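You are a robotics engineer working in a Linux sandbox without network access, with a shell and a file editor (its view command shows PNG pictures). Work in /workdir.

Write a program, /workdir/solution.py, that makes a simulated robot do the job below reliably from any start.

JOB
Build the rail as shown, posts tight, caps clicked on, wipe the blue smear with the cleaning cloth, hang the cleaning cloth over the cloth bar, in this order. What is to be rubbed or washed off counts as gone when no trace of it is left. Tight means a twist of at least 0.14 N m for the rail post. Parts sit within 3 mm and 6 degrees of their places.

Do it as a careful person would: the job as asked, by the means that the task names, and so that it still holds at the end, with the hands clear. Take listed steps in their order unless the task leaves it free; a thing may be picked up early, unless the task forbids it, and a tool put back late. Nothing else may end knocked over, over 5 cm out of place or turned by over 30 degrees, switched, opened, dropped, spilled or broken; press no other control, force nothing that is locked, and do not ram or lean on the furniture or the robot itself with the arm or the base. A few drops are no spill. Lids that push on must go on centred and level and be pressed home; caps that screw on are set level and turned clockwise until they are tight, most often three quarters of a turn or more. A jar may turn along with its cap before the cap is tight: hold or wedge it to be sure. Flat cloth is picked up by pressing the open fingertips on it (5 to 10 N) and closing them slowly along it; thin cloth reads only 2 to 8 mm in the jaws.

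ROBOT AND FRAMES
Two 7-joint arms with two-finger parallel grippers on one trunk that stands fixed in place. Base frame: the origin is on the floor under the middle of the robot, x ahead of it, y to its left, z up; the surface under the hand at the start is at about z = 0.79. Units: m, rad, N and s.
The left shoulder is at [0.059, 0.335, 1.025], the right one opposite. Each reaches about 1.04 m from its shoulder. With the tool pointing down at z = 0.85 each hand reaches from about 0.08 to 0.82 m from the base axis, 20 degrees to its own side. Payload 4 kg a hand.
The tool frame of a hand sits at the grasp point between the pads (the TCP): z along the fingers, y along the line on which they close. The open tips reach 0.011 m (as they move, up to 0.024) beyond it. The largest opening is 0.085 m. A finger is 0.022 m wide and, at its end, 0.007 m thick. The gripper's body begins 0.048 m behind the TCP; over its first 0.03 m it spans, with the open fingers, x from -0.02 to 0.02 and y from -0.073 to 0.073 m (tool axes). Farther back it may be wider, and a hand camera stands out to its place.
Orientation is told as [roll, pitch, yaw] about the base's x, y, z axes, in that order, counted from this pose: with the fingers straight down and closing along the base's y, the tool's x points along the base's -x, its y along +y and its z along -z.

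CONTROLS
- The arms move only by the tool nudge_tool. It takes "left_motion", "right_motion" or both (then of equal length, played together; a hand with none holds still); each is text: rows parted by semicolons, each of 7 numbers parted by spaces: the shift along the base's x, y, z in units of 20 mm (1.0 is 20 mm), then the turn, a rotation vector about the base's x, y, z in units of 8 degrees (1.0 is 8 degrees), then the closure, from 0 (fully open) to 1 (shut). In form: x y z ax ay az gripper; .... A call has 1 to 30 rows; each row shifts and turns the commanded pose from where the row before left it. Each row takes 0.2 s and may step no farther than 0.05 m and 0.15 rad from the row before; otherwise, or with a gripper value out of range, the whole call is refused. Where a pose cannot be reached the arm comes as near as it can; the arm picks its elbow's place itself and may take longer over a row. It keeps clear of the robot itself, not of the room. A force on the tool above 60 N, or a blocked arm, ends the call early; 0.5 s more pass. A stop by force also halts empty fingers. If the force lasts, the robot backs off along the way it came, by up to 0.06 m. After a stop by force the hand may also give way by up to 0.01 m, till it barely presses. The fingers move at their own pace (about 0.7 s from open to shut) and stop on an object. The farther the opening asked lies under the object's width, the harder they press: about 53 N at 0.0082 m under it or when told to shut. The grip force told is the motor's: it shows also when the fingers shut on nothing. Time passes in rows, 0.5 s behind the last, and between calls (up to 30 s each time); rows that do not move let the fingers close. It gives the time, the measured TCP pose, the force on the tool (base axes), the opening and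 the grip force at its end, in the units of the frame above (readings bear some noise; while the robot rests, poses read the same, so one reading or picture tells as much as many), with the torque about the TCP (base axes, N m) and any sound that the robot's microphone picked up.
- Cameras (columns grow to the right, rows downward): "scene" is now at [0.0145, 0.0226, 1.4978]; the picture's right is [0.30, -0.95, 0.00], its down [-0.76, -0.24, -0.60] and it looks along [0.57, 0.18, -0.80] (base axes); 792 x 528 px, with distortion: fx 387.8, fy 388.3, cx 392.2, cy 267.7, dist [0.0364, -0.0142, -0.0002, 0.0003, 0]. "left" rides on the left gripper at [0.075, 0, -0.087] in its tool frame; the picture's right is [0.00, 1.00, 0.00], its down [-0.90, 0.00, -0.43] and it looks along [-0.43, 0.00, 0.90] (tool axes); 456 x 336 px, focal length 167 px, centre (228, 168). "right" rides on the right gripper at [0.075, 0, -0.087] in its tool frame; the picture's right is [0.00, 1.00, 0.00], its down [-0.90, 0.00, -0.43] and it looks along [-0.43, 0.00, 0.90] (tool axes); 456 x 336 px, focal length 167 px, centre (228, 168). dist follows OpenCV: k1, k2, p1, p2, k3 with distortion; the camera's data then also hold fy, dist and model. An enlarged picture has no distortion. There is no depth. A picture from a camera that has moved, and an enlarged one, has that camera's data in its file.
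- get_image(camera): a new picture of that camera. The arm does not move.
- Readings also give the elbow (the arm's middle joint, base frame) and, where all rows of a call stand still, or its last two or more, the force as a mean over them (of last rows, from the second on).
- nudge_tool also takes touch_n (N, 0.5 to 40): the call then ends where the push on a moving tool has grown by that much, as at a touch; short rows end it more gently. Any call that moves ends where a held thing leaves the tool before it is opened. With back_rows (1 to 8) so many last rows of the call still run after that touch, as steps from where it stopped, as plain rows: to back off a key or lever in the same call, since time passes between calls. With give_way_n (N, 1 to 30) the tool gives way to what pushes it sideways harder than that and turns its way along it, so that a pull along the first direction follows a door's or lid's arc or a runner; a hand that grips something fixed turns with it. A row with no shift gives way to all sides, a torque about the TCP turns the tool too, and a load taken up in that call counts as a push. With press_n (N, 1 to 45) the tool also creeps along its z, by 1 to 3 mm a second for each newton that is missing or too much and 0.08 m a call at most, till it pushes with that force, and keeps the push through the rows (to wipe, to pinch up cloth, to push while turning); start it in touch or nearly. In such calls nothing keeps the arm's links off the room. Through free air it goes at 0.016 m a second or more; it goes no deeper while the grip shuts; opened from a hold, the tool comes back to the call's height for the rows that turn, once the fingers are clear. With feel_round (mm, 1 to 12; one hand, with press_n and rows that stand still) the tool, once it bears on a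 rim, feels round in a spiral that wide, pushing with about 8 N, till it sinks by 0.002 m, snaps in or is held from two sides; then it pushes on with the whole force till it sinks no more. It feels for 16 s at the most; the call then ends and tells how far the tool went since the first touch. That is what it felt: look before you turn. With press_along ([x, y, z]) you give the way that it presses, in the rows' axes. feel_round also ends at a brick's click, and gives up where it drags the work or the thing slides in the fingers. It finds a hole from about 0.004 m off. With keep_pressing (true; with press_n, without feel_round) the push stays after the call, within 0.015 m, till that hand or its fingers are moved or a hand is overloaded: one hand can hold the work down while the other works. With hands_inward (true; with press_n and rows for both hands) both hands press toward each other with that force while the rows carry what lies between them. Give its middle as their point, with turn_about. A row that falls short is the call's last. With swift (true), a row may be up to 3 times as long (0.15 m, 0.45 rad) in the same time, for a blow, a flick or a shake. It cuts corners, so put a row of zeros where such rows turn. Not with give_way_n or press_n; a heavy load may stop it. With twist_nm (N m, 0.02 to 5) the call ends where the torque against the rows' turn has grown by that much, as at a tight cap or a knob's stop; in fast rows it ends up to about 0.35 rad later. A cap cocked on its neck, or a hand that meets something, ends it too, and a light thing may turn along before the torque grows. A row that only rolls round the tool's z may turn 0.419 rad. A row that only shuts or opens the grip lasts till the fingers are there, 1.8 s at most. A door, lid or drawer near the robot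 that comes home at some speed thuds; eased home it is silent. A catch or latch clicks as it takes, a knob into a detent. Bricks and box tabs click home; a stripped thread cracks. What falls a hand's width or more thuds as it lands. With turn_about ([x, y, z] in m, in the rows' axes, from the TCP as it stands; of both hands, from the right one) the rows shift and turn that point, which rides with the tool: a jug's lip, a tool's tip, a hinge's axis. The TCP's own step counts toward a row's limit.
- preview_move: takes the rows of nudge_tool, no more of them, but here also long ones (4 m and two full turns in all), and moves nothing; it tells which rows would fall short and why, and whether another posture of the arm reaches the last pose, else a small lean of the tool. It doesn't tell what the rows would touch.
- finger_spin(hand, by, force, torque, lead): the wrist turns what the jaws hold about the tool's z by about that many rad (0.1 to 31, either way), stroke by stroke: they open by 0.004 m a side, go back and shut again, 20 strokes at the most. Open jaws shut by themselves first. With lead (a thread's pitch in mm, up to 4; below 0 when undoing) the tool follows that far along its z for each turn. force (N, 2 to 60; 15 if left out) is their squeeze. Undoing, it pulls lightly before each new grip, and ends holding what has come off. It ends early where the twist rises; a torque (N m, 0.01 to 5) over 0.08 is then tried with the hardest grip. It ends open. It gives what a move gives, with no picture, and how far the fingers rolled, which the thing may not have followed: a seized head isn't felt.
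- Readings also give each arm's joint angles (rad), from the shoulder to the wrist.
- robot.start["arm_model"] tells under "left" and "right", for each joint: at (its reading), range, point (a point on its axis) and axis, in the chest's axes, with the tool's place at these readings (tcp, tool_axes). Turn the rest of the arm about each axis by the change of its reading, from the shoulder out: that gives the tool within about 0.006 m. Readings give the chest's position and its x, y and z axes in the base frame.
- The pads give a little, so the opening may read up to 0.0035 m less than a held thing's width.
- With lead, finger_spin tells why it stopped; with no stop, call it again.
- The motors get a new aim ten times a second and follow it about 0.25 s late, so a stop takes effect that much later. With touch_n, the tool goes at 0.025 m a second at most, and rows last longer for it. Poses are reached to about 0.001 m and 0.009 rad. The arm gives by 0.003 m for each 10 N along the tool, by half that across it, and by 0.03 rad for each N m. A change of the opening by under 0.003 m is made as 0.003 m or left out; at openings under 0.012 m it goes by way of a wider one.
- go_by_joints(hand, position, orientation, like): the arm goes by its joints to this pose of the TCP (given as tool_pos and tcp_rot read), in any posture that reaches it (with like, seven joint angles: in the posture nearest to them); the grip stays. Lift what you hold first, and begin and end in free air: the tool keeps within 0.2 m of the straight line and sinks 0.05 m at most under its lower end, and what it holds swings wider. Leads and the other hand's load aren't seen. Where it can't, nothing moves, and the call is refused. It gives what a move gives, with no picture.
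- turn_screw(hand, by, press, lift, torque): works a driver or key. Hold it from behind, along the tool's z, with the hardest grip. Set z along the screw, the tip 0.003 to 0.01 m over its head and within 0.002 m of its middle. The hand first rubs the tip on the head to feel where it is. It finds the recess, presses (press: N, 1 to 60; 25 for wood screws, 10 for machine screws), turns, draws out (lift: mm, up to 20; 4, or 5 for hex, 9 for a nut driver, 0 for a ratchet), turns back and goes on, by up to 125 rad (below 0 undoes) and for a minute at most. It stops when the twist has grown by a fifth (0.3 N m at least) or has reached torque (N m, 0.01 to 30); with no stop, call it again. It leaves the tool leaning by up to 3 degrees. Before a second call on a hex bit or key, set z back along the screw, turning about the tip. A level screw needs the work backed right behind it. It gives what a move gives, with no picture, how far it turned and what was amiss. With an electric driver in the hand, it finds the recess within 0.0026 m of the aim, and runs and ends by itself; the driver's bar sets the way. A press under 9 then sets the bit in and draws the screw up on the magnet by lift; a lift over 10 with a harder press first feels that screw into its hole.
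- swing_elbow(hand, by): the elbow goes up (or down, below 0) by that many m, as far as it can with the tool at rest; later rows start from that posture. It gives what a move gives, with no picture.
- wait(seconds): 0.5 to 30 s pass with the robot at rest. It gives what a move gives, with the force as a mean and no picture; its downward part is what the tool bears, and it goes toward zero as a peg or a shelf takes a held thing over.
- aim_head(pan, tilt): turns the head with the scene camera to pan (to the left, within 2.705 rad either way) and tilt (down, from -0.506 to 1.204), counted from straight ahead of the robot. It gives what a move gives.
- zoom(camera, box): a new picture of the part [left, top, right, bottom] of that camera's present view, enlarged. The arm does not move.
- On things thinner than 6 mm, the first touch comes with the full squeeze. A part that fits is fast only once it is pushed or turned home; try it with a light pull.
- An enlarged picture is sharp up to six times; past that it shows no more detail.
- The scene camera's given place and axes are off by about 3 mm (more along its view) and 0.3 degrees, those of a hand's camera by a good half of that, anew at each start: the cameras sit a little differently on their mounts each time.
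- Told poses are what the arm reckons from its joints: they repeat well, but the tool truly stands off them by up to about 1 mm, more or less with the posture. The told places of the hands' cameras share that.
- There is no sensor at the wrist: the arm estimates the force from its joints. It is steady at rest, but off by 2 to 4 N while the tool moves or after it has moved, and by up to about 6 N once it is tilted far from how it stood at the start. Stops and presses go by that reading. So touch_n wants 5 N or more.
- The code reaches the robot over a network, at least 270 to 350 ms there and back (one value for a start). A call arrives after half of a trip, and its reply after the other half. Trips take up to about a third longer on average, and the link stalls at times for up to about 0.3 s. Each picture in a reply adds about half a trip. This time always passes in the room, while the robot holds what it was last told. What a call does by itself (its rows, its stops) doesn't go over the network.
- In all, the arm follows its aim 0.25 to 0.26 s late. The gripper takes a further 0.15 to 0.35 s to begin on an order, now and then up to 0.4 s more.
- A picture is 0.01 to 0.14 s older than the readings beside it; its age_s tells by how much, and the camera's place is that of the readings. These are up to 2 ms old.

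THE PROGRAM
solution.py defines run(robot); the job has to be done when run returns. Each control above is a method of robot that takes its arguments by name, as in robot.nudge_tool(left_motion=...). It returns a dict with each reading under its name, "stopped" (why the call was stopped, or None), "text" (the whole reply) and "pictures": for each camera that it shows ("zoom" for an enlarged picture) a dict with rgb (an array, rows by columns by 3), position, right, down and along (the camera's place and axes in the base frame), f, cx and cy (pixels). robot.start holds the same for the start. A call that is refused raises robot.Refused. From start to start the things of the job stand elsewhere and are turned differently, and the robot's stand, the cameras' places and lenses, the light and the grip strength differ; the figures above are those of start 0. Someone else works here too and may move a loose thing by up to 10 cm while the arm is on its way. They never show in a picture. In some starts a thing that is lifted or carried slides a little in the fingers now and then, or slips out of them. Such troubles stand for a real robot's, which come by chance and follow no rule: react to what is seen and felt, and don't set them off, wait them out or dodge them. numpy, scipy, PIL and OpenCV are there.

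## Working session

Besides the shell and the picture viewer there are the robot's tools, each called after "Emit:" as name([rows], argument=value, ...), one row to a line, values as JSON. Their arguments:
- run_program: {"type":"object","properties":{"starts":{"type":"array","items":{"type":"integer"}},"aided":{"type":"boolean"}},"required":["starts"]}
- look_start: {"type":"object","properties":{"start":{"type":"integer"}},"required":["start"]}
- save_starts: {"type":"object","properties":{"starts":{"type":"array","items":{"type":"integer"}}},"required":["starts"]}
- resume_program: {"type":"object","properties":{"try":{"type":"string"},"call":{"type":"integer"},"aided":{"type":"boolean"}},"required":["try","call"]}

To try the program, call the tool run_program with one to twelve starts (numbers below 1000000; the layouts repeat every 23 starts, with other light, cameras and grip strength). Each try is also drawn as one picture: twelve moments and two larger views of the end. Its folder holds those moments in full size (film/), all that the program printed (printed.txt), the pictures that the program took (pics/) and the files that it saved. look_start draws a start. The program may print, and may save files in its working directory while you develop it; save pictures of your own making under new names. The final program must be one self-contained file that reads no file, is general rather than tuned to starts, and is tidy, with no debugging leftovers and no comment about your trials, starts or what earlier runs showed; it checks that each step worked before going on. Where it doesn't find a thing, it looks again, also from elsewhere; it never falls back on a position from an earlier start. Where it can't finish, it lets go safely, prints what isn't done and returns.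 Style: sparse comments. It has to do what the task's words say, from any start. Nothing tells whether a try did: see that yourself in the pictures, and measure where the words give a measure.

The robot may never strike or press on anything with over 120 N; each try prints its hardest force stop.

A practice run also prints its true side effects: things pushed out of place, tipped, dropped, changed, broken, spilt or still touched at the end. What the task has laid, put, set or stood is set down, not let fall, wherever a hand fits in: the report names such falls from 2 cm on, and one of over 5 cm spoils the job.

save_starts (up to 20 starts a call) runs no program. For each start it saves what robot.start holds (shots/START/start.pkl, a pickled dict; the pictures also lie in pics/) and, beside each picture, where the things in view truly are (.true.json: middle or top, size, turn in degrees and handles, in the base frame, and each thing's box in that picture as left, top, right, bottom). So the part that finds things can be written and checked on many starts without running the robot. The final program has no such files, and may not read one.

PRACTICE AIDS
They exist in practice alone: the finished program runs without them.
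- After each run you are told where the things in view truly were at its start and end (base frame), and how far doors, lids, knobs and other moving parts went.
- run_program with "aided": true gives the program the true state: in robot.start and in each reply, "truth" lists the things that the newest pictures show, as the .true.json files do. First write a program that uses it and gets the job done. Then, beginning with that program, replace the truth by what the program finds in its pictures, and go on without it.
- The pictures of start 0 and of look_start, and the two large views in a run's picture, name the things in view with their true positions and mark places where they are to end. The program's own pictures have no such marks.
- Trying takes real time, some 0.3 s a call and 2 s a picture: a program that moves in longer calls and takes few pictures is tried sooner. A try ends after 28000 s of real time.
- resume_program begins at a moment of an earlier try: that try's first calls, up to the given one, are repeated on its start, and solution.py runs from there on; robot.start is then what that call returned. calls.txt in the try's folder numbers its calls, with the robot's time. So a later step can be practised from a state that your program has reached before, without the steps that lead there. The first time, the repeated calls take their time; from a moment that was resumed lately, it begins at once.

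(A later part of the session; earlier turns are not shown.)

Emit:
run_program(starts=[15,16,6,10,18,11,4,8,9,19,20,40])

```text
start 15: the program ran to its end; ended at 909 s after 468 calls; force stops 0; side effects: none; picture: runs/022_start15/film.png
truly, at the start (base frame, m): rail foot middle [0.34, -0.017, 0.804], turned 67.0 degrees; cloth bar middle [0.275, 0.455, 0.814], turned -89.0 degrees; drip tray middle [0.339, 0.457, 0.807], turned -89.0 degrees; rail post middle [0.404, 0.388, 0.899], turned -89.0 degrees; end cap middle [0.42, 0.452, 0.806], turned -120.0 degrees; rail post middle [0.406, 0.318, 0.899], turned -89.0 degrees; end cap middle [0.452, 0.28, 0.803], turned 128.0 degrees; cleaning cloth middle [0.714, -0.351, 0.808], its own corners [[0.747, -0.363, 0.801], [0.734, -0.387, 0.812], [0.671, -0.375, 0.81], [0.664, -0.362, 0.798]], 15% lying open; blue smear middle [0.605, -0.335, 0.794], turned -90.0 degrees
truly, at the end (base frame, m): rail foot middle [0.34, -0.016, 0.804], turned 67.0 degrees; cloth bar middle [0.339, -0.016, 0.99], turned 67.0 degrees; drip tray middle [0.34, -0.016, 0.807], turned 67.0 degrees; rail post middle [0.411, 0.155, 0.906], turned -128.0 degrees; end cap middle [0.268, -0.188, 1.005], turned 151.0 degrees; rail post middle [0.268, -0.188, 0.906], turned -155.0 degrees; end cap middle [0.411, 0.155, 1.005], turned 56.0 degrees; cleaning cloth middle [0.336, -0.024, 0.925], its own corners [[0.348, 0.016, 0.841], [0.336, -0.008, 0.841], [0.303, -0.065, 0.853], [0.335, -0.064, 0.836]], 6% lying open; blue smear middle [0.605, -0.335, 0.794], turned -90.0 degrees; parts board middle [0.345, 0.457, 0.801], turned -89.0 degrees; sponge middle [0.55, 0.585, 0.806]
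truly, parts that move: right mirror door turns from 0 (shut) to 105 (open) degrees: 0 at the start, 0 to 0 on the way, 0 at the end; top drawer slides from 0 (shut) to 420 (open) mm: 0 at the start, 0 to 0 on the way, 0 at the end; right cupboard door turns from 0 (shut) to 100 (open) degrees: 0 at the start, 0 to 0 on the way, 0 at the end; flip plug turns from 0 (shut) to 90 (open) degrees: 90 at the start, 90 to 90 on the way, 90 at the end; middle drawer slides from 0 (shut) to 420 (open) mm: 0 at the start, 0 to 0 on the way, 0 at the end; left cupboard door turns from 0 (shut) to 100 (open) degrees: 0 at the start, 0 to 0 on the way, 0 at the end; tap lever turns from 0 (shut) to 24 (open) degrees: -0 at the start, -0 to -0 on the way, -0 at the end
The rail is built, the smear is wiped off and the cloth hangs over the bar.

start 16: the program ran to its end; ended at 891 s after 445 calls; force stops 0; side effects: none; picture: runs/022_start16/film.png
truly, at the start (base frame, m): rail foot middle [0.499, -0.003, 0.804], turned -104.0 degrees; cloth bar middle [0.411, 0.456, 0.814], turned -89.0 degrees; drip tray middle [0.475, 0.457, 0.807], turned -89.0 degrees; rail post middle [0.54, 0.389, 0.899], turned -89.0 degrees; end cap middle [0.56, 0.246, 0.803], turned 57.0 degrees; rail post middle [0.542, 0.319, 0.899], turned -89.0 degrees; end cap middle [0.559, 0.598, 0.806], turned -141.0 degrees; cleaning cloth middle [0.864, -0.351, 0.808], its own corners [[0.897, -0.363, 0.801], [0.884, -0.387, 0.812], [0.821, -0.375, 0.81], [0.814, -0.361, 0.798]], 15% lying open; blue smear middle [0.755, -0.335, 0.794], turned -90.0 degrees; parts board middle [0.481, 0.457, 0.801], turned -89.0 degrees
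truly, at the end (base frame, m): rail foot middle [0.499, -0.003, 0.804], turned -104.0 degrees; cloth bar middle [0.499, -0.004, 0.99], turned -103.0 degrees; drip tray middle [0.499, -0.004, 0.807], turned -104.0 degrees; rail post middle [0.543, 0.178, 0.906], turned -116.0 degrees; end cap middle [0.543, 0.178, 1.005], turned 58.0 degrees; rail post middle [0.455, -0.184, 0.906], turned -131.0 degrees; end cap middle [0.455, -0.184, 1.005], turned 142.0 degrees; cleaning cloth middle [0.498, -0.01, 0.925], its own corners [[0.502, 0.025, 0.842], [0.495, 0.01, 0.839], [0.471, -0.051, 0.849], [0.503, -0.054, 0.841]], 6% lying open; blue smear middle [0.755, -0.335, 0.794], turned -90.0 degrees; parts board middle [0.481, 0.457, 0.801], turned -89.0 degrees
truly, parts that move: top drawer slides from 0 (shut) to 420 (open) mm: 0 at the start, 0 to 0 on the way, 0 at the end; flip plug turns from 0 (shut) to 90 (open) degrees: 90 at the start, 90 to 90 on the way, 90 at the end; right cupboard door turns from 0 (shut) to 100 (open) degrees: 0 at the start, 0 to 0 on the way, 0 at the end; left cupboard door turns from 0 (shut) to 100 (open) degrees: 0 at the start, 0 to 0 on the way, 0 at the end; middle drawer slides from 0 (shut) to 420 (open) mm: 0 at the start, 0 to 0 on the way, 0 at the end; tap lever turns from 0 (shut) to 24 (open) degrees: -0 at the start, -0 to -0 on the way, -0 at the end
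The rail is built, the smear is wiped off and the cloth hangs over the bar.

start 6: the program ran to its end; ended at 847 s after 429 calls; force stops 0; side effects: none; picture: runs/022_start6/film.png
truly, at the start (base frame, m): rail foot middle [0.436, -0.132, 0.804], turned 68.0 degrees; cloth bar middle [0.38, 0.36, 0.814], turned -90.0 degrees; drip tray middle [0.444, 0.36, 0.807], turned -90.0 degrees; rail post middle [0.508, 0.29, 0.899], turned -90.0 degrees; end cap middle [0.562, 0.406, 0.798], turned -122.0 degrees; rail post middle [0.508, 0.22, 0.899], turned -90.0 degrees; end cap middle [0.488, 0.146, 0.803], turned -7.0 degrees; cleaning cloth middle [0.814, -0.451, 0.808], its own corners [[0.847, -0.463, 0.801], [0.834, -0.487, 0.812], [0.771, -0.475, 0.81], [0.764, -0.462, 0.798]], 15% lying open; blue smear middle [0.705, -0.435, 0.794], turned -90.0 degrees; parts board middle [0.45, 0.36, 0.801], turned -90.0 degrees
truly, at the end (base frame, m): rail foot middle [0.435, -0.132, 0.804], turned 68.0 degrees; cloth bar middle [0.435, -0.132, 0.99], turned -111.0 degrees; drip tray middle [0.435, -0.131, 0.807], turned -112.0 degrees; rail post middle [0.504, 0.041, 0.906], turned -110.0 degrees; end cap middle [0.366, -0.305, 1.005], turned 41.0 degrees; rail post middle [0.367, -0.305, 0.906], turned -139.0 degrees; end cap middle [0.504, 0.041, 1.005], turned -48.0 degrees; cleaning cloth middle [0.431, -0.14, 0.925], its own corners [[0.438, -0.11, 0.848], [0.43, -0.122, 0.834], [0.399, -0.18, 0.844], [0.435, -0.185, 0.846]], 6% lying open; blue smear middle [0.705, -0.435, 0.794], turned -90.0 degrees; parts board middle [0.45, 0.36, 0.801], turned -90.0 degrees; sponge middle [0.65, 0.485, 0.806]
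truly, parts that move: right mirror door turns from 0 (shut) to 105 (open) degrees: 0 at the start, 0 to 0 on the way, 0 at the end; top drawer slides from 0 (shut) to 420 (open) mm: 0 at the start, 0 to 0 on the way, 0 at the end; middle drawer slides from 0 (shut) to 420 (open) mm: 0 at the start, 0 to 0 on the way, 0 at the end; right cupboard door turns from 0 (shut) to 100 (open) degrees: 0 at the start, 0 to 0 on the way, 0 at the end; flip plug turns from 0 (shut) to 90 (open) degrees: 90 at the start, 90 to 90 on the way, 90 at the end; left cupboard door turns from 0 (shut) to 100 (open) degrees: 0 at the start, 0 to 0 on the way, 0 at the end; tap lever turns from 0 (shut) to 24 (open) degrees: -0 at the start, -0 to -0 on the way, -0 at the end
The rail is built, the smear is wiped off and the cloth hangs over the bar.

start 10: the program ran to its end; ended at 893 s after 468 calls; force stops 0; side effects: none; picture: runs/022_start10/film.png
truly, at the start (base frame, m): rail foot middle [0.434, -0.122, 0.804], turned 89.0 degrees; cloth bar middle [0.369, 0.356, 0.814], turned -89.0 degrees; drip tray middle [0.433, 0.358, 0.807], turned -89.0 degrees; rail post middle [0.499, 0.289, 0.899], turned -89.0 degrees; end cap middle [0.548, 0.397, 0.798], turned 17.0 degrees; rail post middle [0.5, 0.219, 0.899], turned -89.0 degrees; end cap middle [0.544, 0.504, 0.798], turned -70.0 degrees; cleaning cloth middle [0.814, -0.451, 0.808], its own corners [[0.847, -0.463, 0.801], [0.834, -0.487, 0.812], [0.771, -0.475, 0.81], [0.764, -0.462, 0.798]], 15% lying open; blue smear middle [0.705, -0.435, 0.794], turned -90.0 degrees; parts board middle [0.439, 0.358, 0.801], turned -89.0 degrees
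truly, at the end (base frame, m): rail foot middle [0.434, -0.122, 0.804], turned 89.0 degrees; cloth bar middle [0.434, -0.122, 0.99], turned -91.0 degrees; drip tray middle [0.434, -0.122, 0.807], turned 89.0 degrees; rail post middle [0.438, 0.064, 0.906], turned -119.0 degrees; end cap middle [0.43, -0.308, 1.005], turned 116.0 degrees; rail post middle [0.43, -0.308, 0.906], turned -104.0 degrees; end cap middle [0.438, 0.064, 1.005], turned 177.0 degrees; cleaning cloth middle [0.434, -0.125, 0.925], its own corners [[0.431, -0.091, 0.843], [0.426, -0.105, 0.838], [0.419, -0.172, 0.848], [0.45, -0.166, 0.842]], 6% lying open; blue smear middle [0.705, -0.435, 0.794], turned -90.0 degrees; parts board middle [0.439, 0.358, 0.801], turned -89.0 degrees; sponge middle [0.65, 0.485, 0.806]
truly, parts that move: right mirror door turns from 0 (shut) to 105 (open) degrees: 0 at the start, 0 to 0 on the way, 0 at the end; top drawer slides from 0 (shut) to 420 (open) mm: 0 at the start, 0 to 0 on the way, 0 at the end; middle drawer slides from 0 (shut) to 420 (open) mm: 0 at the start, 0 to 0 on the way, 0 at the end; right cupboard door turns from 0 (shut) to 100 (open) degrees: 0 at the start, 0 to 0 on the way, 0 at the end; flip plug turns from 0 (shut) to 90 (open) degrees: 90 at the start, 90 to 90 on the way, 90 at the end; tap lever turns from 0 (shut) to 24 (open) degrees: -0 at the start, -0 to -0 on the way, -0 at the end
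The rail is built, the smear is wiped off and the cloth hangs over the bar.

start 18: the program ran to its end; ended at 850 s after 422 calls; force stops 0; side effects: none; picture: runs/022_start18/film.png
truly, at the start (base frame, m): rail foot middle [0.454, -0.054, 0.804], turned 91.0 degrees; cloth bar middle [0.38, 0.41, 0.814], turned -90.0 degrees; drip tray middle [0.444, 0.41, 0.807], turned -90.0 degrees; rail post middle [0.508, 0.34, 0.899], turned -90.0 degrees; end cap middle [0.562, 0.526, 0.802], turned 78.0 degrees; rail post middle [0.508, 0.27, 0.899], turned -90.0 degrees; end cap middle [0.532, 0.382, 0.806], turned -124.0 degrees; cleaning cloth middle [0.814, -0.401, 0.808], its own corners [[0.847, -0.413, 0.801], [0.834, -0.437, 0.812], [0.771, -0.425, 0.81], [0.764, -0.412, 0.798]], 15% lying open; blue smear middle [0.705, -0.385, 0.794], turned -90.0 degrees; parts board middle [0.45, 0.41, 0.801], turned -90.0 degrees
truly, at the end (base frame, m): rail foot middle [0.454, -0.055, 0.804], turned 91.0 degrees; cloth bar middle [0.454, -0.055, 0.99], turned -89.0 degrees; drip tray middle [0.453, -0.055, 0.807], turned 91.0 degrees; rail post middle [0.451, 0.131, 0.906], turned -118.0 degrees; end cap middle [0.451, 0.131, 1.005], turned -23.0 degrees; rail post middle [0.457, -0.241, 0.906], turned -147.0 degrees; end cap middle [0.457, -0.241, 1.005], turned -126.0 degrees; cleaning cloth middle [0.453, -0.06, 0.925], its own corners [[0.449, -0.026, 0.846], [0.445, -0.043, 0.835], [0.437, -0.107, 0.846], [0.469, -0.101, 0.845]], 6% lying open; blue smear middle [0.705, -0.385, 0.794], turned -90.0 degrees; parts board middle [0.45, 0.41, 0.801], turned -90.0 degrees
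truly, parts that move: right mirror door turns from 0 (shut) to 105 (open) degrees: 0 at the start, 0 to 0 on the way, 0 at the end; top drawer slides from 0 (shut) to 420 (open) mm: 0 at the start, 0 to 0 on the way, 0 at the end; middle drawer slides from 0 (shut) to 420 (open) mm: 0 at the start, 0 to 0 on the way, 0 at the end; flip plug turns from 0 (shut) to 90 (open) degrees: 90 at the start, 90 to 90 on the way, 90 at the end; right cupboard door turns from 0 (shut) to 100 (open) degrees: 0 at the start, 0 to 0 on the way, 0 at the end; tap lever turns from 0 (shut) to 24 (open) degrees: -0 at the start, -0 to -0 on the way, -0 at the end
The rail is built, the smear is wiped off and the cloth hangs over the bar.

start 11: the program ran to its end; ended at 1020 s after 476 calls; force stops 0; side effects: none; picture: runs/022_start11/film.png
truly, at the start (base frame, m): rail foot middle [0.41, -0.157, 0.804], turned -79.0 degrees; cloth bar middle [0.317, 0.315, 0.814], turned -91.0 degrees; drip tray middle [0.381, 0.314, 0.807], turned -91.0 degrees; rail post middle [0.444, 0.243, 0.899], turned -91.0 degrees; end cap middle [0.492, 0.417, 0.803], turned -1.0 degrees; rail post middle [0.444, 0.173, 0.899], turned -91.0 degrees; end cap middle [0.452, 0.07, 0.798], turned -132.0 degrees; cleaning cloth middle [0.764, -0.501, 0.808], its own corners [[0.797, -0.513, 0.801], [0.784, -0.537, 0.812], [0.721, -0.525, 0.81], [0.714, -0.511, 0.798]], 15% lying open; blue smear middle [0.655, -0.485, 0.794], turned -90.0 degrees; parts board middle [0.387, 0.314, 0.801], turned -91.0 degrees
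truly, at the end (base frame, m): rail foot middle [0.41, -0.157, 0.804], turned -79.0 degrees; cloth bar middle [0.41, -0.157, 0.99], turned 101.0 degrees; drip tray middle [0.411, -0.156, 0.807], turned 101.0 degrees; rail post middle [0.374, 0.026, 0.906], turned -122.0 degrees; end cap middle [0.374, 0.026, 1.005], turned -32.0 degrees; rail post middle [0.446, -0.339, 0.906], turned -90.0 degrees; end cap middle [0.446, -0.339, 1.005], turned -177.0 degrees; cleaning cloth middle [0.413, -0.171, 0.924], its own corners [[0.401, -0.132, 0.841], [0.401, -0.158, 0.841], [0.408, -0.223, 0.854], [0.434, -0.205, 0.836]], 6% lying open; blue smear middle [0.655, -0.485, 0.794], turned -90.0 degrees; parts board middle [0.387, 0.314, 0.801], turned -91.0 degrees; sponge middle [0.6, 0.435, 0.806]
truly, parts that move: right mirror door turns from 0 (shut) to 105 (open) degrees: 0 at the start, 0 to 0 on the way, 0 at the end; top drawer slides from 0 (shut) to 420 (open) mm: 0 at the start, 0 to 0 on the way, 0 at the end; flip plug turns from 0 (shut) to 90 (open) degrees: 90 at the start, 90 to 90 on the way, 90 at the end; right cupboard door turns from 0 (shut) to 100 (open) degrees: 0 at the start, 0 to 0 on the way, 0 at the end; middle drawer slides from 0 (shut) to 420 (open) mm: 0 at the start, 0 to 0 on the way, 0 at the end; left cupboard door turns from 0 (shut) to 100 (open) degrees: 0 at the start, 0 to 0 on the way, 0 at the end; tap lever turns from 0 (shut) to 24 (open) degrees: -0 at the start, -0 to -0 on the way, -0 at the end
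The rail is built, the smear is wiped off and the cloth hangs over the bar.

start 4: the program ran to its end; ended at 832 s after 418 calls; force stops 0; side effects: none; picture: runs/022_start4/film.png
truly, at the start (base frame, m): rail foot middle [0.455, 0.046, 0.804], turned 87.0 degrees; cloth bar middle [0.38, 0.51, 0.814], turned -90.0 degrees; drip tray middle [0.441, 0.413, 0.807], turned 87.0 degrees; rail post middle [0.508, 0.44, 0.899], turned -90.0 degrees; end cap middle [0.335, 0.567, 0.798], turned -67.0 degrees; rail post middle [0.508, 0.37, 0.899], turned -90.0 degrees; end cap middle [0.509, 0.624, 0.806], turned 54.0 degrees; cleaning cloth middle [0.814, -0.301, 0.808], its own corners [[0.847, -0.313, 0.801], [0.834, -0.337, 0.812], [0.771, -0.325, 0.81], [0.764, -0.312, 0.798]], 15% lying open; blue smear middle [0.705, -0.285, 0.794], turned -90.0 degrees; parts board middle [0.45, 0.51, 0.801], turned -90.0 degrees
truly, at the end (base frame, m): rail foot middle [0.455, 0.046, 0.804], turned 87.0 degrees; cloth bar middle [0.455, 0.046, 0.99], turned 87.0 degrees; drip tray middle [0.455, 0.045, 0.807], turned -93.0 degrees; rail post middle [0.465, 0.231, 0.906], turned -120.0 degrees; end cap middle [0.465, 0.231, 1.005], turned -109.0 degrees; rail post middle [0.445, -0.14, 0.906], turned -138.0 degrees; end cap middle [0.445, -0.14, 1.005], turned -25.0 degrees; cleaning cloth middle [0.453, 0.033, 0.924], its own corners [[0.452, 0.067, 0.845], [0.444, 0.052, 0.837], [0.435, -0.013, 0.845], [0.469, -0.008, 0.844]], 6% lying open; blue smear middle [0.705, -0.285, 0.794], turned -90.0 degrees; parts board middle [0.45, 0.51, 0.801], turned -90.0 degrees
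truly, parts that move: top drawer slides from 0 (shut) to 420 (open) mm: 0 at the start, 0 to 0 on the way, 0 at the end; middle drawer slides from 0 (shut) to 420 (open) mm: 0 at the start, 0 to 0 on the way, 0 at the end; right cupboard door turns from 0 (shut) to 100 (open) degrees: 0 at the start, 0 to 0 on the way, 0 at the end; flip plug turns from 0 (shut) to 90 (open) degrees: 90 at the start, 90 to 90 on the way, 90 at the end; tap lever turns from 0 (shut) to 24 (open) degrees: -0 at the start, -0 to -0 on the way, -0 at the end; right mirror door turns from 0 (shut) to 105 (open) degrees: 0 at the start, 0 to 0 on the way, 0 at the end
The rail is built, the smear is wiped off and the cloth hangs over the bar.

start 8: the program ran to its end; ended at 903 s after 444 calls; force stops 0; side effects: none; picture: runs/022_start8/film.png
truly, at the start (base frame, m): rail foot middle [0.401, -0.042, 0.804], turned -99.0 degrees; cloth bar middle [0.33, 0.41, 0.814], turned -90.0 degrees; drip tray middle [0.394, 0.41, 0.807], turned -90.0 degrees; rail post middle [0.458, 0.34, 0.899], turned -90.0 degrees; end cap middle [0.386, 0.231, 0.806], turned -57.0 degrees; rail post middle [0.458, 0.27, 0.899], turned -90.0 degrees; end cap middle [0.452, 0.498, 0.806], turned 86.0 degrees; cleaning cloth middle [0.764, -0.401, 0.808], its own corners [[0.797, -0.413, 0.801], [0.784, -0.437, 0.812], [0.721, -0.425, 0.81], [0.714, -0.412, 0.798]], 15% lying open; blue smear middle [0.655, -0.385, 0.794], turned -90.0 degrees; parts board middle [0.4, 0.41, 0.801], turned -90.0 degrees
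truly, at the end (base frame, m): rail foot middle [0.401, -0.041, 0.804], turned -99.0 degrees; cloth bar middle [0.401, -0.041, 0.99], turned -99.0 degrees; drip tray middle [0.402, -0.041, 0.807], turned 81.0 degrees; rail post middle [0.431, 0.142, 0.906], turned -113.0 degrees; end cap middle [0.372, -0.225, 1.005], turned -25.0 degrees; rail post middle [0.372, -0.225, 0.906], turned -142.0 degrees; end cap middle [0.431, 0.142, 1.005], turned 44.0 degrees; cleaning cloth middle [0.4, -0.042, 0.925], its own corners [[0.403, -0.008, 0.843], [0.395, -0.021, 0.839], [0.379, -0.086, 0.847], [0.412, -0.086, 0.842]], 6% lying open; blue smear middle [0.655, -0.385, 0.794], turned -90.0 degrees; parts board middle [0.4, 0.41, 0.801], turned -90.0 degrees; sponge middle [0.6, 0.535, 0.806]
truly, parts that move: right mirror door turns from 0 (shut) to 105 (open) degrees: 0 at the start, 0 to 0 on the way, 0 at the end; top drawer slides from 0 (shut) to 420 (open) mm: 0 at the start, 0 to 0 on the way, 0 at the end; flip plug turns from 0 (shut) to 90 (open) degrees: 90 at the start, 90 to 90 on the way, 90 at the end; right cupboard door turns from 0 (shut) to 100 (open) degrees: 0 at the start, 0 to 0 on the way, 0 at the end; middle drawer slides from 0 (shut) to 420 (open) mm: 0 at the start, 0 to 0 on the way, 0 at the end; left cupboard door turns from 0 (shut) to 100 (open) degrees: 0 at the start, 0 to 0 on the way, 0 at the end; tap lever turns from 0 (shut) to 24 (open) degrees: -0 at the start, -0 to -0 on the way, -0 at the end
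The rail is built, the smear is wiped off and the cloth hangs over the bar.

start 9: the program ran to its end; ended at 846 s after 407 calls; force stops 0; side effects: none; picture: runs/022_start9/film.png
truly, at the start (base frame, m): rail foot middle [0.389, -0.057, 0.804], turned -94.0 degrees; cloth bar middle [0.33, 0.41, 0.814], turned -90.0 degrees; drip tray middle [0.394, 0.41, 0.807], turned -90.0 degrees; rail post middle [0.458, 0.34, 0.899], turned -90.0 degrees; end cap middle [0.452, 0.561, 0.806], turned 96.0 degrees; rail post middle [0.458, 0.27, 0.899], turned -90.0 degrees; end cap middle [0.514, 0.475, 0.798], turned -31.0 degrees; cleaning cloth middle [0.764, -0.401, 0.808], its own corners [[0.797, -0.413, 0.801], [0.784, -0.437, 0.812], [0.721, -0.425, 0.81], [0.714, -0.412, 0.798]], 15% lying open; blue smear middle [0.655, -0.385, 0.794], turned -90.0 degrees; parts board middle [0.4, 0.41, 0.801], turned -90.0 degrees
truly, at the end (base frame, m): rail foot middle [0.388, -0.057, 0.804], turned -94.0 degrees; cloth bar middle [0.388, -0.056, 0.99], turned -94.0 degrees; drip tray middle [0.389, -0.056, 0.807], turned -94.0 degrees; rail post middle [0.401, 0.129, 0.906], turned -123.0 degrees; end cap middle [0.376, -0.242, 1.005], turned -29.0 degrees; rail post middle [0.376, -0.242, 0.906], turned -138.0 degrees; end cap middle [0.401, 0.129, 1.005], turned -73.0 degrees; cleaning cloth middle [0.388, -0.063, 0.925], its own corners [[0.386, -0.028, 0.841], [0.381, -0.045, 0.841], [0.371, -0.113, 0.851], [0.404, -0.104, 0.839]], 6% lying open; blue smear middle [0.655, -0.385, 0.794], turned -90.0 degrees; parts board middle [0.4, 0.41, 0.801], turned -90.0 degrees; sponge middle [0.6, 0.535, 0.806]
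truly, parts that move: right mirror door turns from 0 (shut) to 105 (open) degrees: 0 at the start, 0 to 0 on the way, 0 at the end; top drawer slides from 0 (shut) to 420 (open) mm: 0 at the start, 0 to 0 on the way, 0 at the end; right cupboard door turns from 0 (shut) to 100 (open) degrees: 0 at the start, 0 to 0 on the way, 0 at the end; flip plug turns from 0 (shut) to 90 (open) degrees: 90 at the start, 90 to 90 on the way, 90 at the end; middle drawer slides from 0 (shut) to 420 (open) mm: 0 at the start, 0 to 0 on the way, 0 at the end; tap lever turns from 0 (shut) to 24 (open) degrees: -0 at the start, -0 to -0 on the way, -0 at the end; tap swivel turns from -45 (shut) to 45 (open) degrees: -0 at the start, -0 to -0 on the way, -0 at the end
The rail is built, the smear is wiped off and the cloth hangs over the bar.

start 19: the program ran to its end; ended at 3267 s after 2405 calls; force stops 0; side effects: none; picture: runs/022_start19/film.png
truly, at the start (base frame, m): rail foot middle [0.419, -0.016, 0.804], turned 84.0 degrees; cloth bar middle [0.319, 0.46, 0.814], turned -88.0 degrees; drip tray middle [0.383, 0.461, 0.807], turned -88.0 degrees; rail post middle [0.449, 0.393, 0.899], turned -88.0 degrees; end cap middle [0.499, 0.462, 0.798], turned 164.0 degrees; rail post middle [0.451, 0.323, 0.899], turned -88.0 degrees; end cap middle [0.454, 0.616, 0.806], turned 133.0 degrees; cleaning cloth middle [0.764, -0.351, 0.808], its own corners [[0.797, -0.363, 0.801], [0.784, -0.387, 0.812], [0.721, -0.375, 0.81], [0.714, -0.362, 0.798]], 15% lying open; blue smear middle [0.655, -0.335, 0.794], turned -90.0 degrees; parts board middle [0.389, 0.462, 0.801], turned -88.0 degrees
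truly, at the end (base frame, m): rail foot middle [0.419, -0.017, 0.804], turned 84.0 degrees; cloth bar middle [0.325, 0.401, 0.814], turned -95.0 degrees; drip tray middle [0.418, -0.016, 0.807], turned 84.0 degrees; rail post middle [0.501, 0.155, 0.822], turned 50.0 degrees; end cap middle [0.507, 0.461, 0.798], turned 176.0 degrees; rail post middle [0.399, -0.202, 0.906], turned -139.0 degrees; end cap middle [0.475, 0.545, 0.806], turned 127.0 degrees; cleaning cloth middle [0.764, -0.351, 0.808], its own corners [[0.797, -0.363, 0.801], [0.784, -0.387, 0.812], [0.721, -0.375, 0.81], [0.714, -0.362, 0.798]], 15% lying open; blue smear middle [0.655, -0.335, 0.794], turned -90.0 degrees; parts board middle [0.395, 0.399, 0.801], turned -94.0 degrees; right mirror door middle [0.867, -0.22, 1.499], turned to 0.0 degrees (shut 0.0, open 105.0)
truly, parts that move: right mirror door turns from 0 (shut) to 105 (open) degrees: 0 at the start, 0 to 0 on the way, 0 at the end; top drawer slides from 0 (shut) to 420 (open) mm: 0 at the start, 0 to 0 on the way, 0 at the end; flip plug turns from 0 (shut) to 90 (open) degrees: 90 at the start, 90 to 90 on the way, 90 at the end; right cupboard door turns from 0 (shut) to 100 (open) degrees: 0 at the start, 0 to 0 on the way, 0 at the end; tap lever turns from 0 (shut) to 24 (open) degrees: -0 at the start, -0 to -0 on the way, -0 at the end
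Stopped: the rail post is not to be found. Not done: build the rail, wipe the blue smear, hang the cleaning cloth over the bar.

start 20: the program ran to its end; ended at 844 s after 448 calls; force stops 0; side effects: none; picture: runs/022_start20/film.png
truly, at the start (base frame, m): rail foot middle [0.477, -0.075, 0.804], turned -87.0 degrees; cloth bar middle [0.38, 0.41, 0.814], turned -90.0 degrees; drip tray middle [0.444, 0.41, 0.807], turned -90.0 degrees; rail post middle [0.508, 0.34, 0.899], turned -90.0 degrees; end cap middle [0.561, 0.374, 0.798], turned -88.0 degrees; rail post middle [0.508, 0.27, 0.899], turned -90.0 degrees; end cap middle [0.542, 0.478, 0.806], turned -54.0 degrees; cleaning cloth middle [0.814, -0.401, 0.808], its own corners [[0.847, -0.413, 0.801], [0.834, -0.437, 0.812], [0.771, -0.425, 0.81], [0.764, -0.411, 0.798]], 15% lying open; blue smear middle [0.705, -0.385, 0.794], turned -90.0 degrees; parts board middle [0.45, 0.41, 0.801], turned -90.0 degrees
truly, at the end (base frame, m): rail foot middle [0.477, -0.075, 0.804], turned -87.0 degrees; cloth bar middle [0.478, -0.075, 0.99], turned -87.0 degrees; drip tray middle [0.478, -0.076, 0.807], turned 94.0 degrees; rail post middle [0.466, 0.11, 0.906], turned -116.0 degrees; end cap middle [0.466, 0.11, 1.005], turned -120.0 degrees; rail post middle [0.488, -0.261, 0.906], turned -145.0 degrees; end cap middle [0.488, -0.261, 1.005], turned 178.0 degrees; cleaning cloth middle [0.479, -0.087, 0.925], its own corners [[0.471, -0.055, 0.842], [0.467, -0.069, 0.84], [0.465, -0.137, 0.851], [0.499, -0.125, 0.84]], 6% lying open; blue smear middle [0.705, -0.385, 0.794], turned -90.0 degrees; parts board middle [0.45, 0.41, 0.801], turned -90.0 degrees
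truly, parts that move: top drawer slides from 0 (shut) to 420 (open) mm: 0 at the start, 0 to 0 on the way, 0 at the end; middle drawer slides from 0 (shut) to 420 (open) mm: 0 at the start, 0 to 0 on the way, 0 at the end; flip plug turns from 0 (shut) to 90 (open) degrees: 90 at the start, 90 to 90 on the way, 90 at the end; right cupboard door turns from 0 (shut) to 100 (open) degrees: 0 at the start, 0 to 0 on the way, 0 at the end; tap lever turns from 0 (shut) to 24 (open) degrees: -0 at the start, -0 to -0 on the way, -0 at the end
The rail is built, the smear is wiped off and the cloth hangs over the bar.

start 40: the program ran to its end; ended at 1244 s after 678 calls; force stops 0; side effects: none; picture: runs/022_start40/film.png
truly, at the start (base frame, m): rail foot middle [0.513, 0.053, 0.804], turned -80.0 degrees; cloth bar middle [0.419, 0.508, 0.814], turned -88.0 degrees; drip tray middle [0.483, 0.509, 0.807], turned -88.0 degrees; rail post middle [0.549, 0.441, 0.899], turned -88.0 degrees; end cap middle [0.556, 0.609, 0.806], turned -68.0 degrees; rail post middle [0.551, 0.371, 0.899], turned -88.0 degrees; end cap middle [0.557, 0.499, 0.806], turned 62.0 degrees; cleaning cloth middle [0.864, -0.301, 0.808], its own corners [[0.897, -0.313, 0.801], [0.884, -0.337, 0.812], [0.821, -0.325, 0.81], [0.814, -0.312, 0.798]], 15% lying open; blue smear middle [0.755, -0.285, 0.794], turned -90.0 degrees; parts board middle [0.489, 0.51, 0.801], turned -88.0 degrees
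truly, at the end (base frame, m): rail foot middle [0.514, 0.053, 0.804], turned -81.0 degrees; cloth bar middle [0.514, 0.053, 0.99], turned 100.0 degrees; drip tray middle [0.514, 0.053, 0.807], turned 100.0 degrees; rail post middle [0.483, 0.237, 0.906], turned -106.0 degrees; end cap middle [0.483, 0.237, 1.005], turned -7.0 degrees; rail post middle [0.544, -0.13, 0.906], turned -139.0 degrees; end cap middle [0.544, -0.13, 1.005], turned -84.0 degrees; cleaning cloth middle [0.516, 0.038, 0.924], its own corners [[0.506, 0.081, 0.843], [0.506, 0.045, 0.841], [0.507, -0.013, 0.855], [0.537, 0.0, 0.836]], 6% lying open; blue smear middle [0.755, -0.285, 0.794], turned -90.0 degrees; parts board middle [0.489, 0.51, 0.801], turned -88.0 degrees
truly, parts that move: top drawer slides from 0 (shut) to 420 (open) mm: 0 at the start, 0 to 0 on the way, 0 at the end; middle drawer slides from 0 (shut) to 420 (open) mm: 0 at the start, 0 to 0 on the way, 0 at the end; flip plug turns from 0 (shut) to 90 (open) degrees: 90 at the start, 90 to 90 on the way, 90 at the end; right cupboard door turns from 0 (shut) to 100 (open) degrees: 0 at the start, 0 to 0 on the way, 0 at the end; left cupboard door turns from 0 (shut) to 100 (open) degrees: 0 at the start, 0 to 0 on the way, 0 at the end; tap lever turns from 0 (shut) to 24 (open) degrees: -0 at the start, -0 to -0 on the way, -0 at the end
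The rail is built, the smear is wiped off and the cloth hangs over the bar.
```

```bash
cd /workdir; ./sb 022; n=$(grep -n SETBACK runs/022_start19/log.txt | head -1 | cut -d: -f1); ./lg 022_start19 $((n-50)) $((n+50)) 170
```

```text
== runs/022_start10
[89  stopped in row 6 (left hand): the held thing left the tool
[116  stopped in row 1 (left hand): the held thing left the tool
== runs/022_start11
== runs/022_start15
[84  the drip tray is not where it was
== runs/022_start16
[84  the drip tray is not where it was
== runs/022_start18
== runs/022_start19
[211  the rail post is not seen well in the hand
[339  the rail post is not to be found x15
[1821  the left hand did not get where it was sent
[1924  the rail post is not to be found x7
== runs/022_start20
== runs/022_start4
== runs/022_start40
[340  the end cap did not slide onto its seat x5
[432  ! heard: thud
[432  stopped in row 12 (left hand): the held thing left the tool
[479  the end cap is not where it was
[560  the end cap is not seen well in the hand x5
== runs/022_start6
[346  the jaws did not close on the end cap
== runs/022_start8
[263  stopped in row 6 (left hand): the held thing left the tool
== runs/022_start9
[165 235s]  ~ nudge r (398.8 -200.8 1050.1 yaw 21.7 tilt 179.7) w0.0423 g0.1 
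[165 235s]  height_over_seat rail post
[168 235s]   fit#27 measured rail foot v1 (418.0 -16.7 790.0 yaw -95.9 tilt 0.0) d=[-0.4 -1.   0. ] q=0.69
[170 235s]   fit#28 height_over_seat rail post v4 (398.7 -201.6 810.4 yaw -0.0 tilt 0.2) d=[-0.   0.1  1.4] q=0.67
[170 235s]   -> 0.0064
[171 238s]  ~ nudge r (399.3 -201.2 1050.2 yaw 21.6 tilt 179.8) w0.0423 g0.1 
[172 242s]  ~ nudge r (398.9 -202.1 979.6 yaw 21.6 tilt 179.8) w0.0423 g0.1 {'touch_n': 9.0}
[176 247s]  ~ nudge r (398.6 -202.0 979.6 yaw 21.5 tilt 179.8) w0.0423 g0.1  (x4)
[177 311s]  ~ finge r (399.5 -200.9 977.8 yaw -138.9 tilt 179.3) w0.0374 g0.0 {'hand': 'right', 'by': 31, 'force': 20, 'torque': 0.25, 'lead': 1.25}
[177 311s]  ! fingers rolled: 15.359
[177 311s]  ! strokes: 6
[178 376s]  ~ finge r (399.0 -201.1 976.6 yaw 20.2 tilt 179.6) w0.0374 g0.3 {'hand': 'right', 'by': 31, 'force': 20, 'torque': 0.25, 'lead': 1.25}
[178 376s]  ! fingers rolled: 9.652
[178 376s]  ! strokes: 6
[178 376s]  ! stopped: the twist at the wrist rose to the torque asked for
[179 378s]  ~ nudge r (399.0 -201.1 976.6 yaw 20.2 tilt 179.6) w0.0416 g0.0 
[180 380s]  ~ nudge r (398.8 -201.6 1049.9 yaw 21.2 tilt 179.7) w0.0416 g0.1  (x1)
[180 380s]  height_over_seat rail post
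[183 380s]   fit#29 measured rail foot v1 (418.2 -16.7 790.0 yaw -95.9 tilt 0.0) d=[ 0.2 -0.   0. ] q=0.71
[185 380s]   fit#30 height_over_seat rail post v4 (398.8 -201.6 805.7 yaw -0.0 tilt 0.2) d=[-0.2  0.1 -4.7] q=0.65
[185 380s]   -> 0.0017
[185 380s] locate rail post
[185 380s]  inspect rail post (446.7 396.0 798.0 yaw -88.4 tilt 0.0)
[185 380s]   park
[186 384s]    ~ nudge r (418.7 -318.8 1130.1 yaw 2.7 tilt 180.0) w0.0416 g0.2 
[187 388s]    ~ nudge r (479.4 -319.5 1554.8 yaw 2.1 tilt 105.6) w0.0416 g0.0  (x1)
[190 392s]   ~ nudge l (446.4 315.9 1090.5 yaw -2.5 tilt 179.8) w0.0403 g0.1 
[193 395s]   ~ nudge l (306.9 477.3 1089.5 yaw 29.3 tilt 179.8) w0.0409 g0.0  (x1)
[195 395s]   fit#31 recognise rail post v6 (448.1 393.0 798.4 yaw -88.4 tilt 0.1) q=0.70
[195 395s]   -> True
[195 395s] pick rail post
[195 395s]  plan_grip left rail post w0.025 (448.1 393.0 798.4 yaw -88.4 tilt 0.1)
[195 395s]   -> (448.4 393.0 972.1 yaw 15.0 tilt 180.0)
[196 399s]  ~ nudge l (449.7 391.9 1042.2 yaw 14.9 tilt 179.3) w0.0409 g0.0 
[198 399s]  fit#32 pick rail post v2 (448.1 393.0 798.4 yaw -88.4 tilt 0.1) d=[-0.1 -0.1 -0. ] q=0.82
[199 404s]  ~ nudge l (447.7 393.0 971.9 yaw 15.0 tilt 179.7) w0.0403 g0.1 {'touch_n': 9.0}
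[205 411s]  ~ nudge l (448.5 393.0 1006.0 yaw 15.0 tilt 179.7) w0.0077 g48.7  (x6)
[205 411s] insert rail post (437.6 168.3 982.3 yaw -22.5 tilt 179.8)
[206 414s]  ~ nudge l (437.0 168.0 1013.5 yaw -22.5 tilt 179.1) w0.0084 g47.7 
[209 414s]  fit#33 measured rail foot v1 (418.4 -17.0 790.0 yaw -95.9 tilt 0.0) d=[ 0.2 -0.3  0. ] q=0.70
[211 414s]  fit#34 measure_hold rail post v4 (429.4 172.4 839.5 yaw -125.9 tilt 2.6) d=[-8.7  2.2 -0.7] q=0.21
[211 414s]  fit#35 measure_hold rail post v4 (387.2 192.7 853.1 yaw -125.2 tilt 21.0) d=[-50.8  22.5  12.9] q=0.31
[211 414s]  SETBACK the rail post is not seen well in the hand
[211 414s] recover
[212 420s]  ~ wait r (479.1 -319.3 1554.7 yaw 2.2 tilt 105.6) w0.0416 g0.1 {'seconds': 2}
[213 421s]  ~ nudge l (437.1 168.0 1013.6 yaw -22.5 tilt 179.4) w0.0241 g0.1 
[214 423s]  ~ nudge l (436.5 167.8 1053.3 yaw -22.5 tilt 179.4) w0.0241 g0.0  (x1)
[214 423s] locate rail post
[215 426s]  ~ nudge l (387.9 462.2 1099.8 yaw 20.9 tilt 179.8) w0.0241 g0.1 
[219 426s]  candidates rail post [. . . .]
[219 426s]   -> [(560.2 137.1 807.5 yaw -87.7 tilt 90.1) (474.6 544.7 796.4 yaw -0.0 tilt 2.4) (523.4 -234.0 810.5 yaw -11.3 tilt 90.1)]
[219 426s]  inspect rail post (560.2 137.1 807.5 yaw -87.7 tilt 90.1)
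[222 433s]   ~ nudge l (440.8 434.0 1090.0 yaw 14.9 tilt 179.7) w0.0241 g0.1 
[225 437s]   ~ nudge l (521.0 157.7 1090.1 yaw -21.0 tilt 179.4) w0.0241 g0.0  (x1)
[227 437s]   fit#37 recognise rail post v6 (559.5 133.4 807.9 yaw -86.7 tilt 90.1) q=0.30
[227 437s]   -> False
[227 437s]  inspect rail post (474.6 544.7 796.4 yaw -0.0 tilt 2.4)
[230 442s]   ~ nudge l (472.7 382.3 1090.0 yaw 6.2 tilt 179.6) w0.0241 g0.2 
[233 446s]   ~ nudge l (312.5 541.6 1089.8 yaw 39.3 tilt 179.6) w0.0241 g0.2  (x1)
[235 446s]   fit#38 recognise rail post v6 (474.9 544.5 797.7 yaw -0.0 tilt 1.6) q=0.28
[235 446s]   -> False
[235 446s]  inspect rail post (523.4 -234.0 810.5 yaw -11.3 tilt 90.1)
[235 446s]   park
[236 451s]    ~ nudge l (419.3 319.2 1130.3 yaw -2.7 tilt 179.8) w0.0241 g0.1 
[237 455s]   ~ nudge r (418.7 -318.0 1130.2 yaw 2.8 tilt 180.0) w0.0416 g0.1 
[243 461s]   ~ nudge r (434.4 22.3 1090.3 yaw -2.1 tilt 179.6) w0.0416 g0.1  (x2)
[245 461s]   fit#39 recognise rail post v6 (526.2 -226.4 800.2 yaw 169.6 tilt 88.9) q=0.24
[245 461s]   -> False
[245 461s]  park
[246 466s]   ~ nudge r (418.8 -319.3 1131.0 yaw 2.4 tilt 179.8) w0.0416 g0.1 
[247 470s]   ~ nudge r (479.3 -319.1 1555.5 yaw 1.8 tilt 105.8) w0.0416 g0.1  (x1)
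[248 471s]  ~ nudge l (394.5 211.1 1099.7 yaw -20.5 tilt 179.9) w0.0241 g0.1 
[252 471s]  candidates rail post [. . . .]
[252 471s]   -> [(559.8 135.0 807.5 yaw -89.9 tilt 90.1) (347.4 210.0 807.2 yaw -5.4 tilt 89.5) (755.2 241.1 812.1 yaw 169.6 tilt 90.0) (344.7 -202.1 808.8 yaw 172.1 tilt
[252 471s]  inspect rail post (347.4 210.0 807.2 yaw -5.4 tilt 89.5)
[255 479s]   ~ nudge l (437.9 200.5 1089.7 yaw -19.5 tilt 179.8) w0.0241 g0.0 
[258 483s]   ~ nudge l (318.0 407.5 1090.5 yaw 15.9 tilt 179.7) w0.0241 g0.1  (x1)
[260 483s]   fit#41 recognise rail post v6 (347.8 209.7 795.8 yaw -6.3 tilt 89.1) q=0.30
[260 483s]   -> False
[260 483s]  inspect rail post (755.2 241.1 812.1 yaw 169.6 tilt 90.0)
[263 489s]   ~ nudge l (544.0 450.3 1089.5 yaw 13.5 tilt 179.7) w0.0241 g0.0 
[266 493s]   ~ nudge l (596.1 201.3 1090.5 yaw -13.8 tilt 179.8) w0.0241 g0.1  (x1)
[268 493s]   fit#42 recognise rail post v6 (753.6 247.3 799.4 yaw 179.3 tilt 89.4) q=0.20
[268 493s]   -> False
[268 493s]  inspect rail post (344.7 -202.1 808.8 yaw 172.1 tilt 90.0)
[268 493s]   park
[269 497s]    ~ nudge l (420.1 317.8 1129.8 yaw -3.0 tilt 179.7) w0.0241 g0.0 
[270 501s]   ~ nudge r (418.7 -317.1 1130.6 yaw 2.8 tilt 179.9) w0.0416 g0.1 
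[276 508s]   ~ nudge r (434.9 26.0 1089.5 yaw -2.0 tilt 179.8) w0.0416 g0.1  (x2)
[278 508s]   fit#43 recognise rail post v6 (347.5 -204.1 801.0 yaw -7.0 tilt 89.7) q=0.27
[278 508s]   -> False
```

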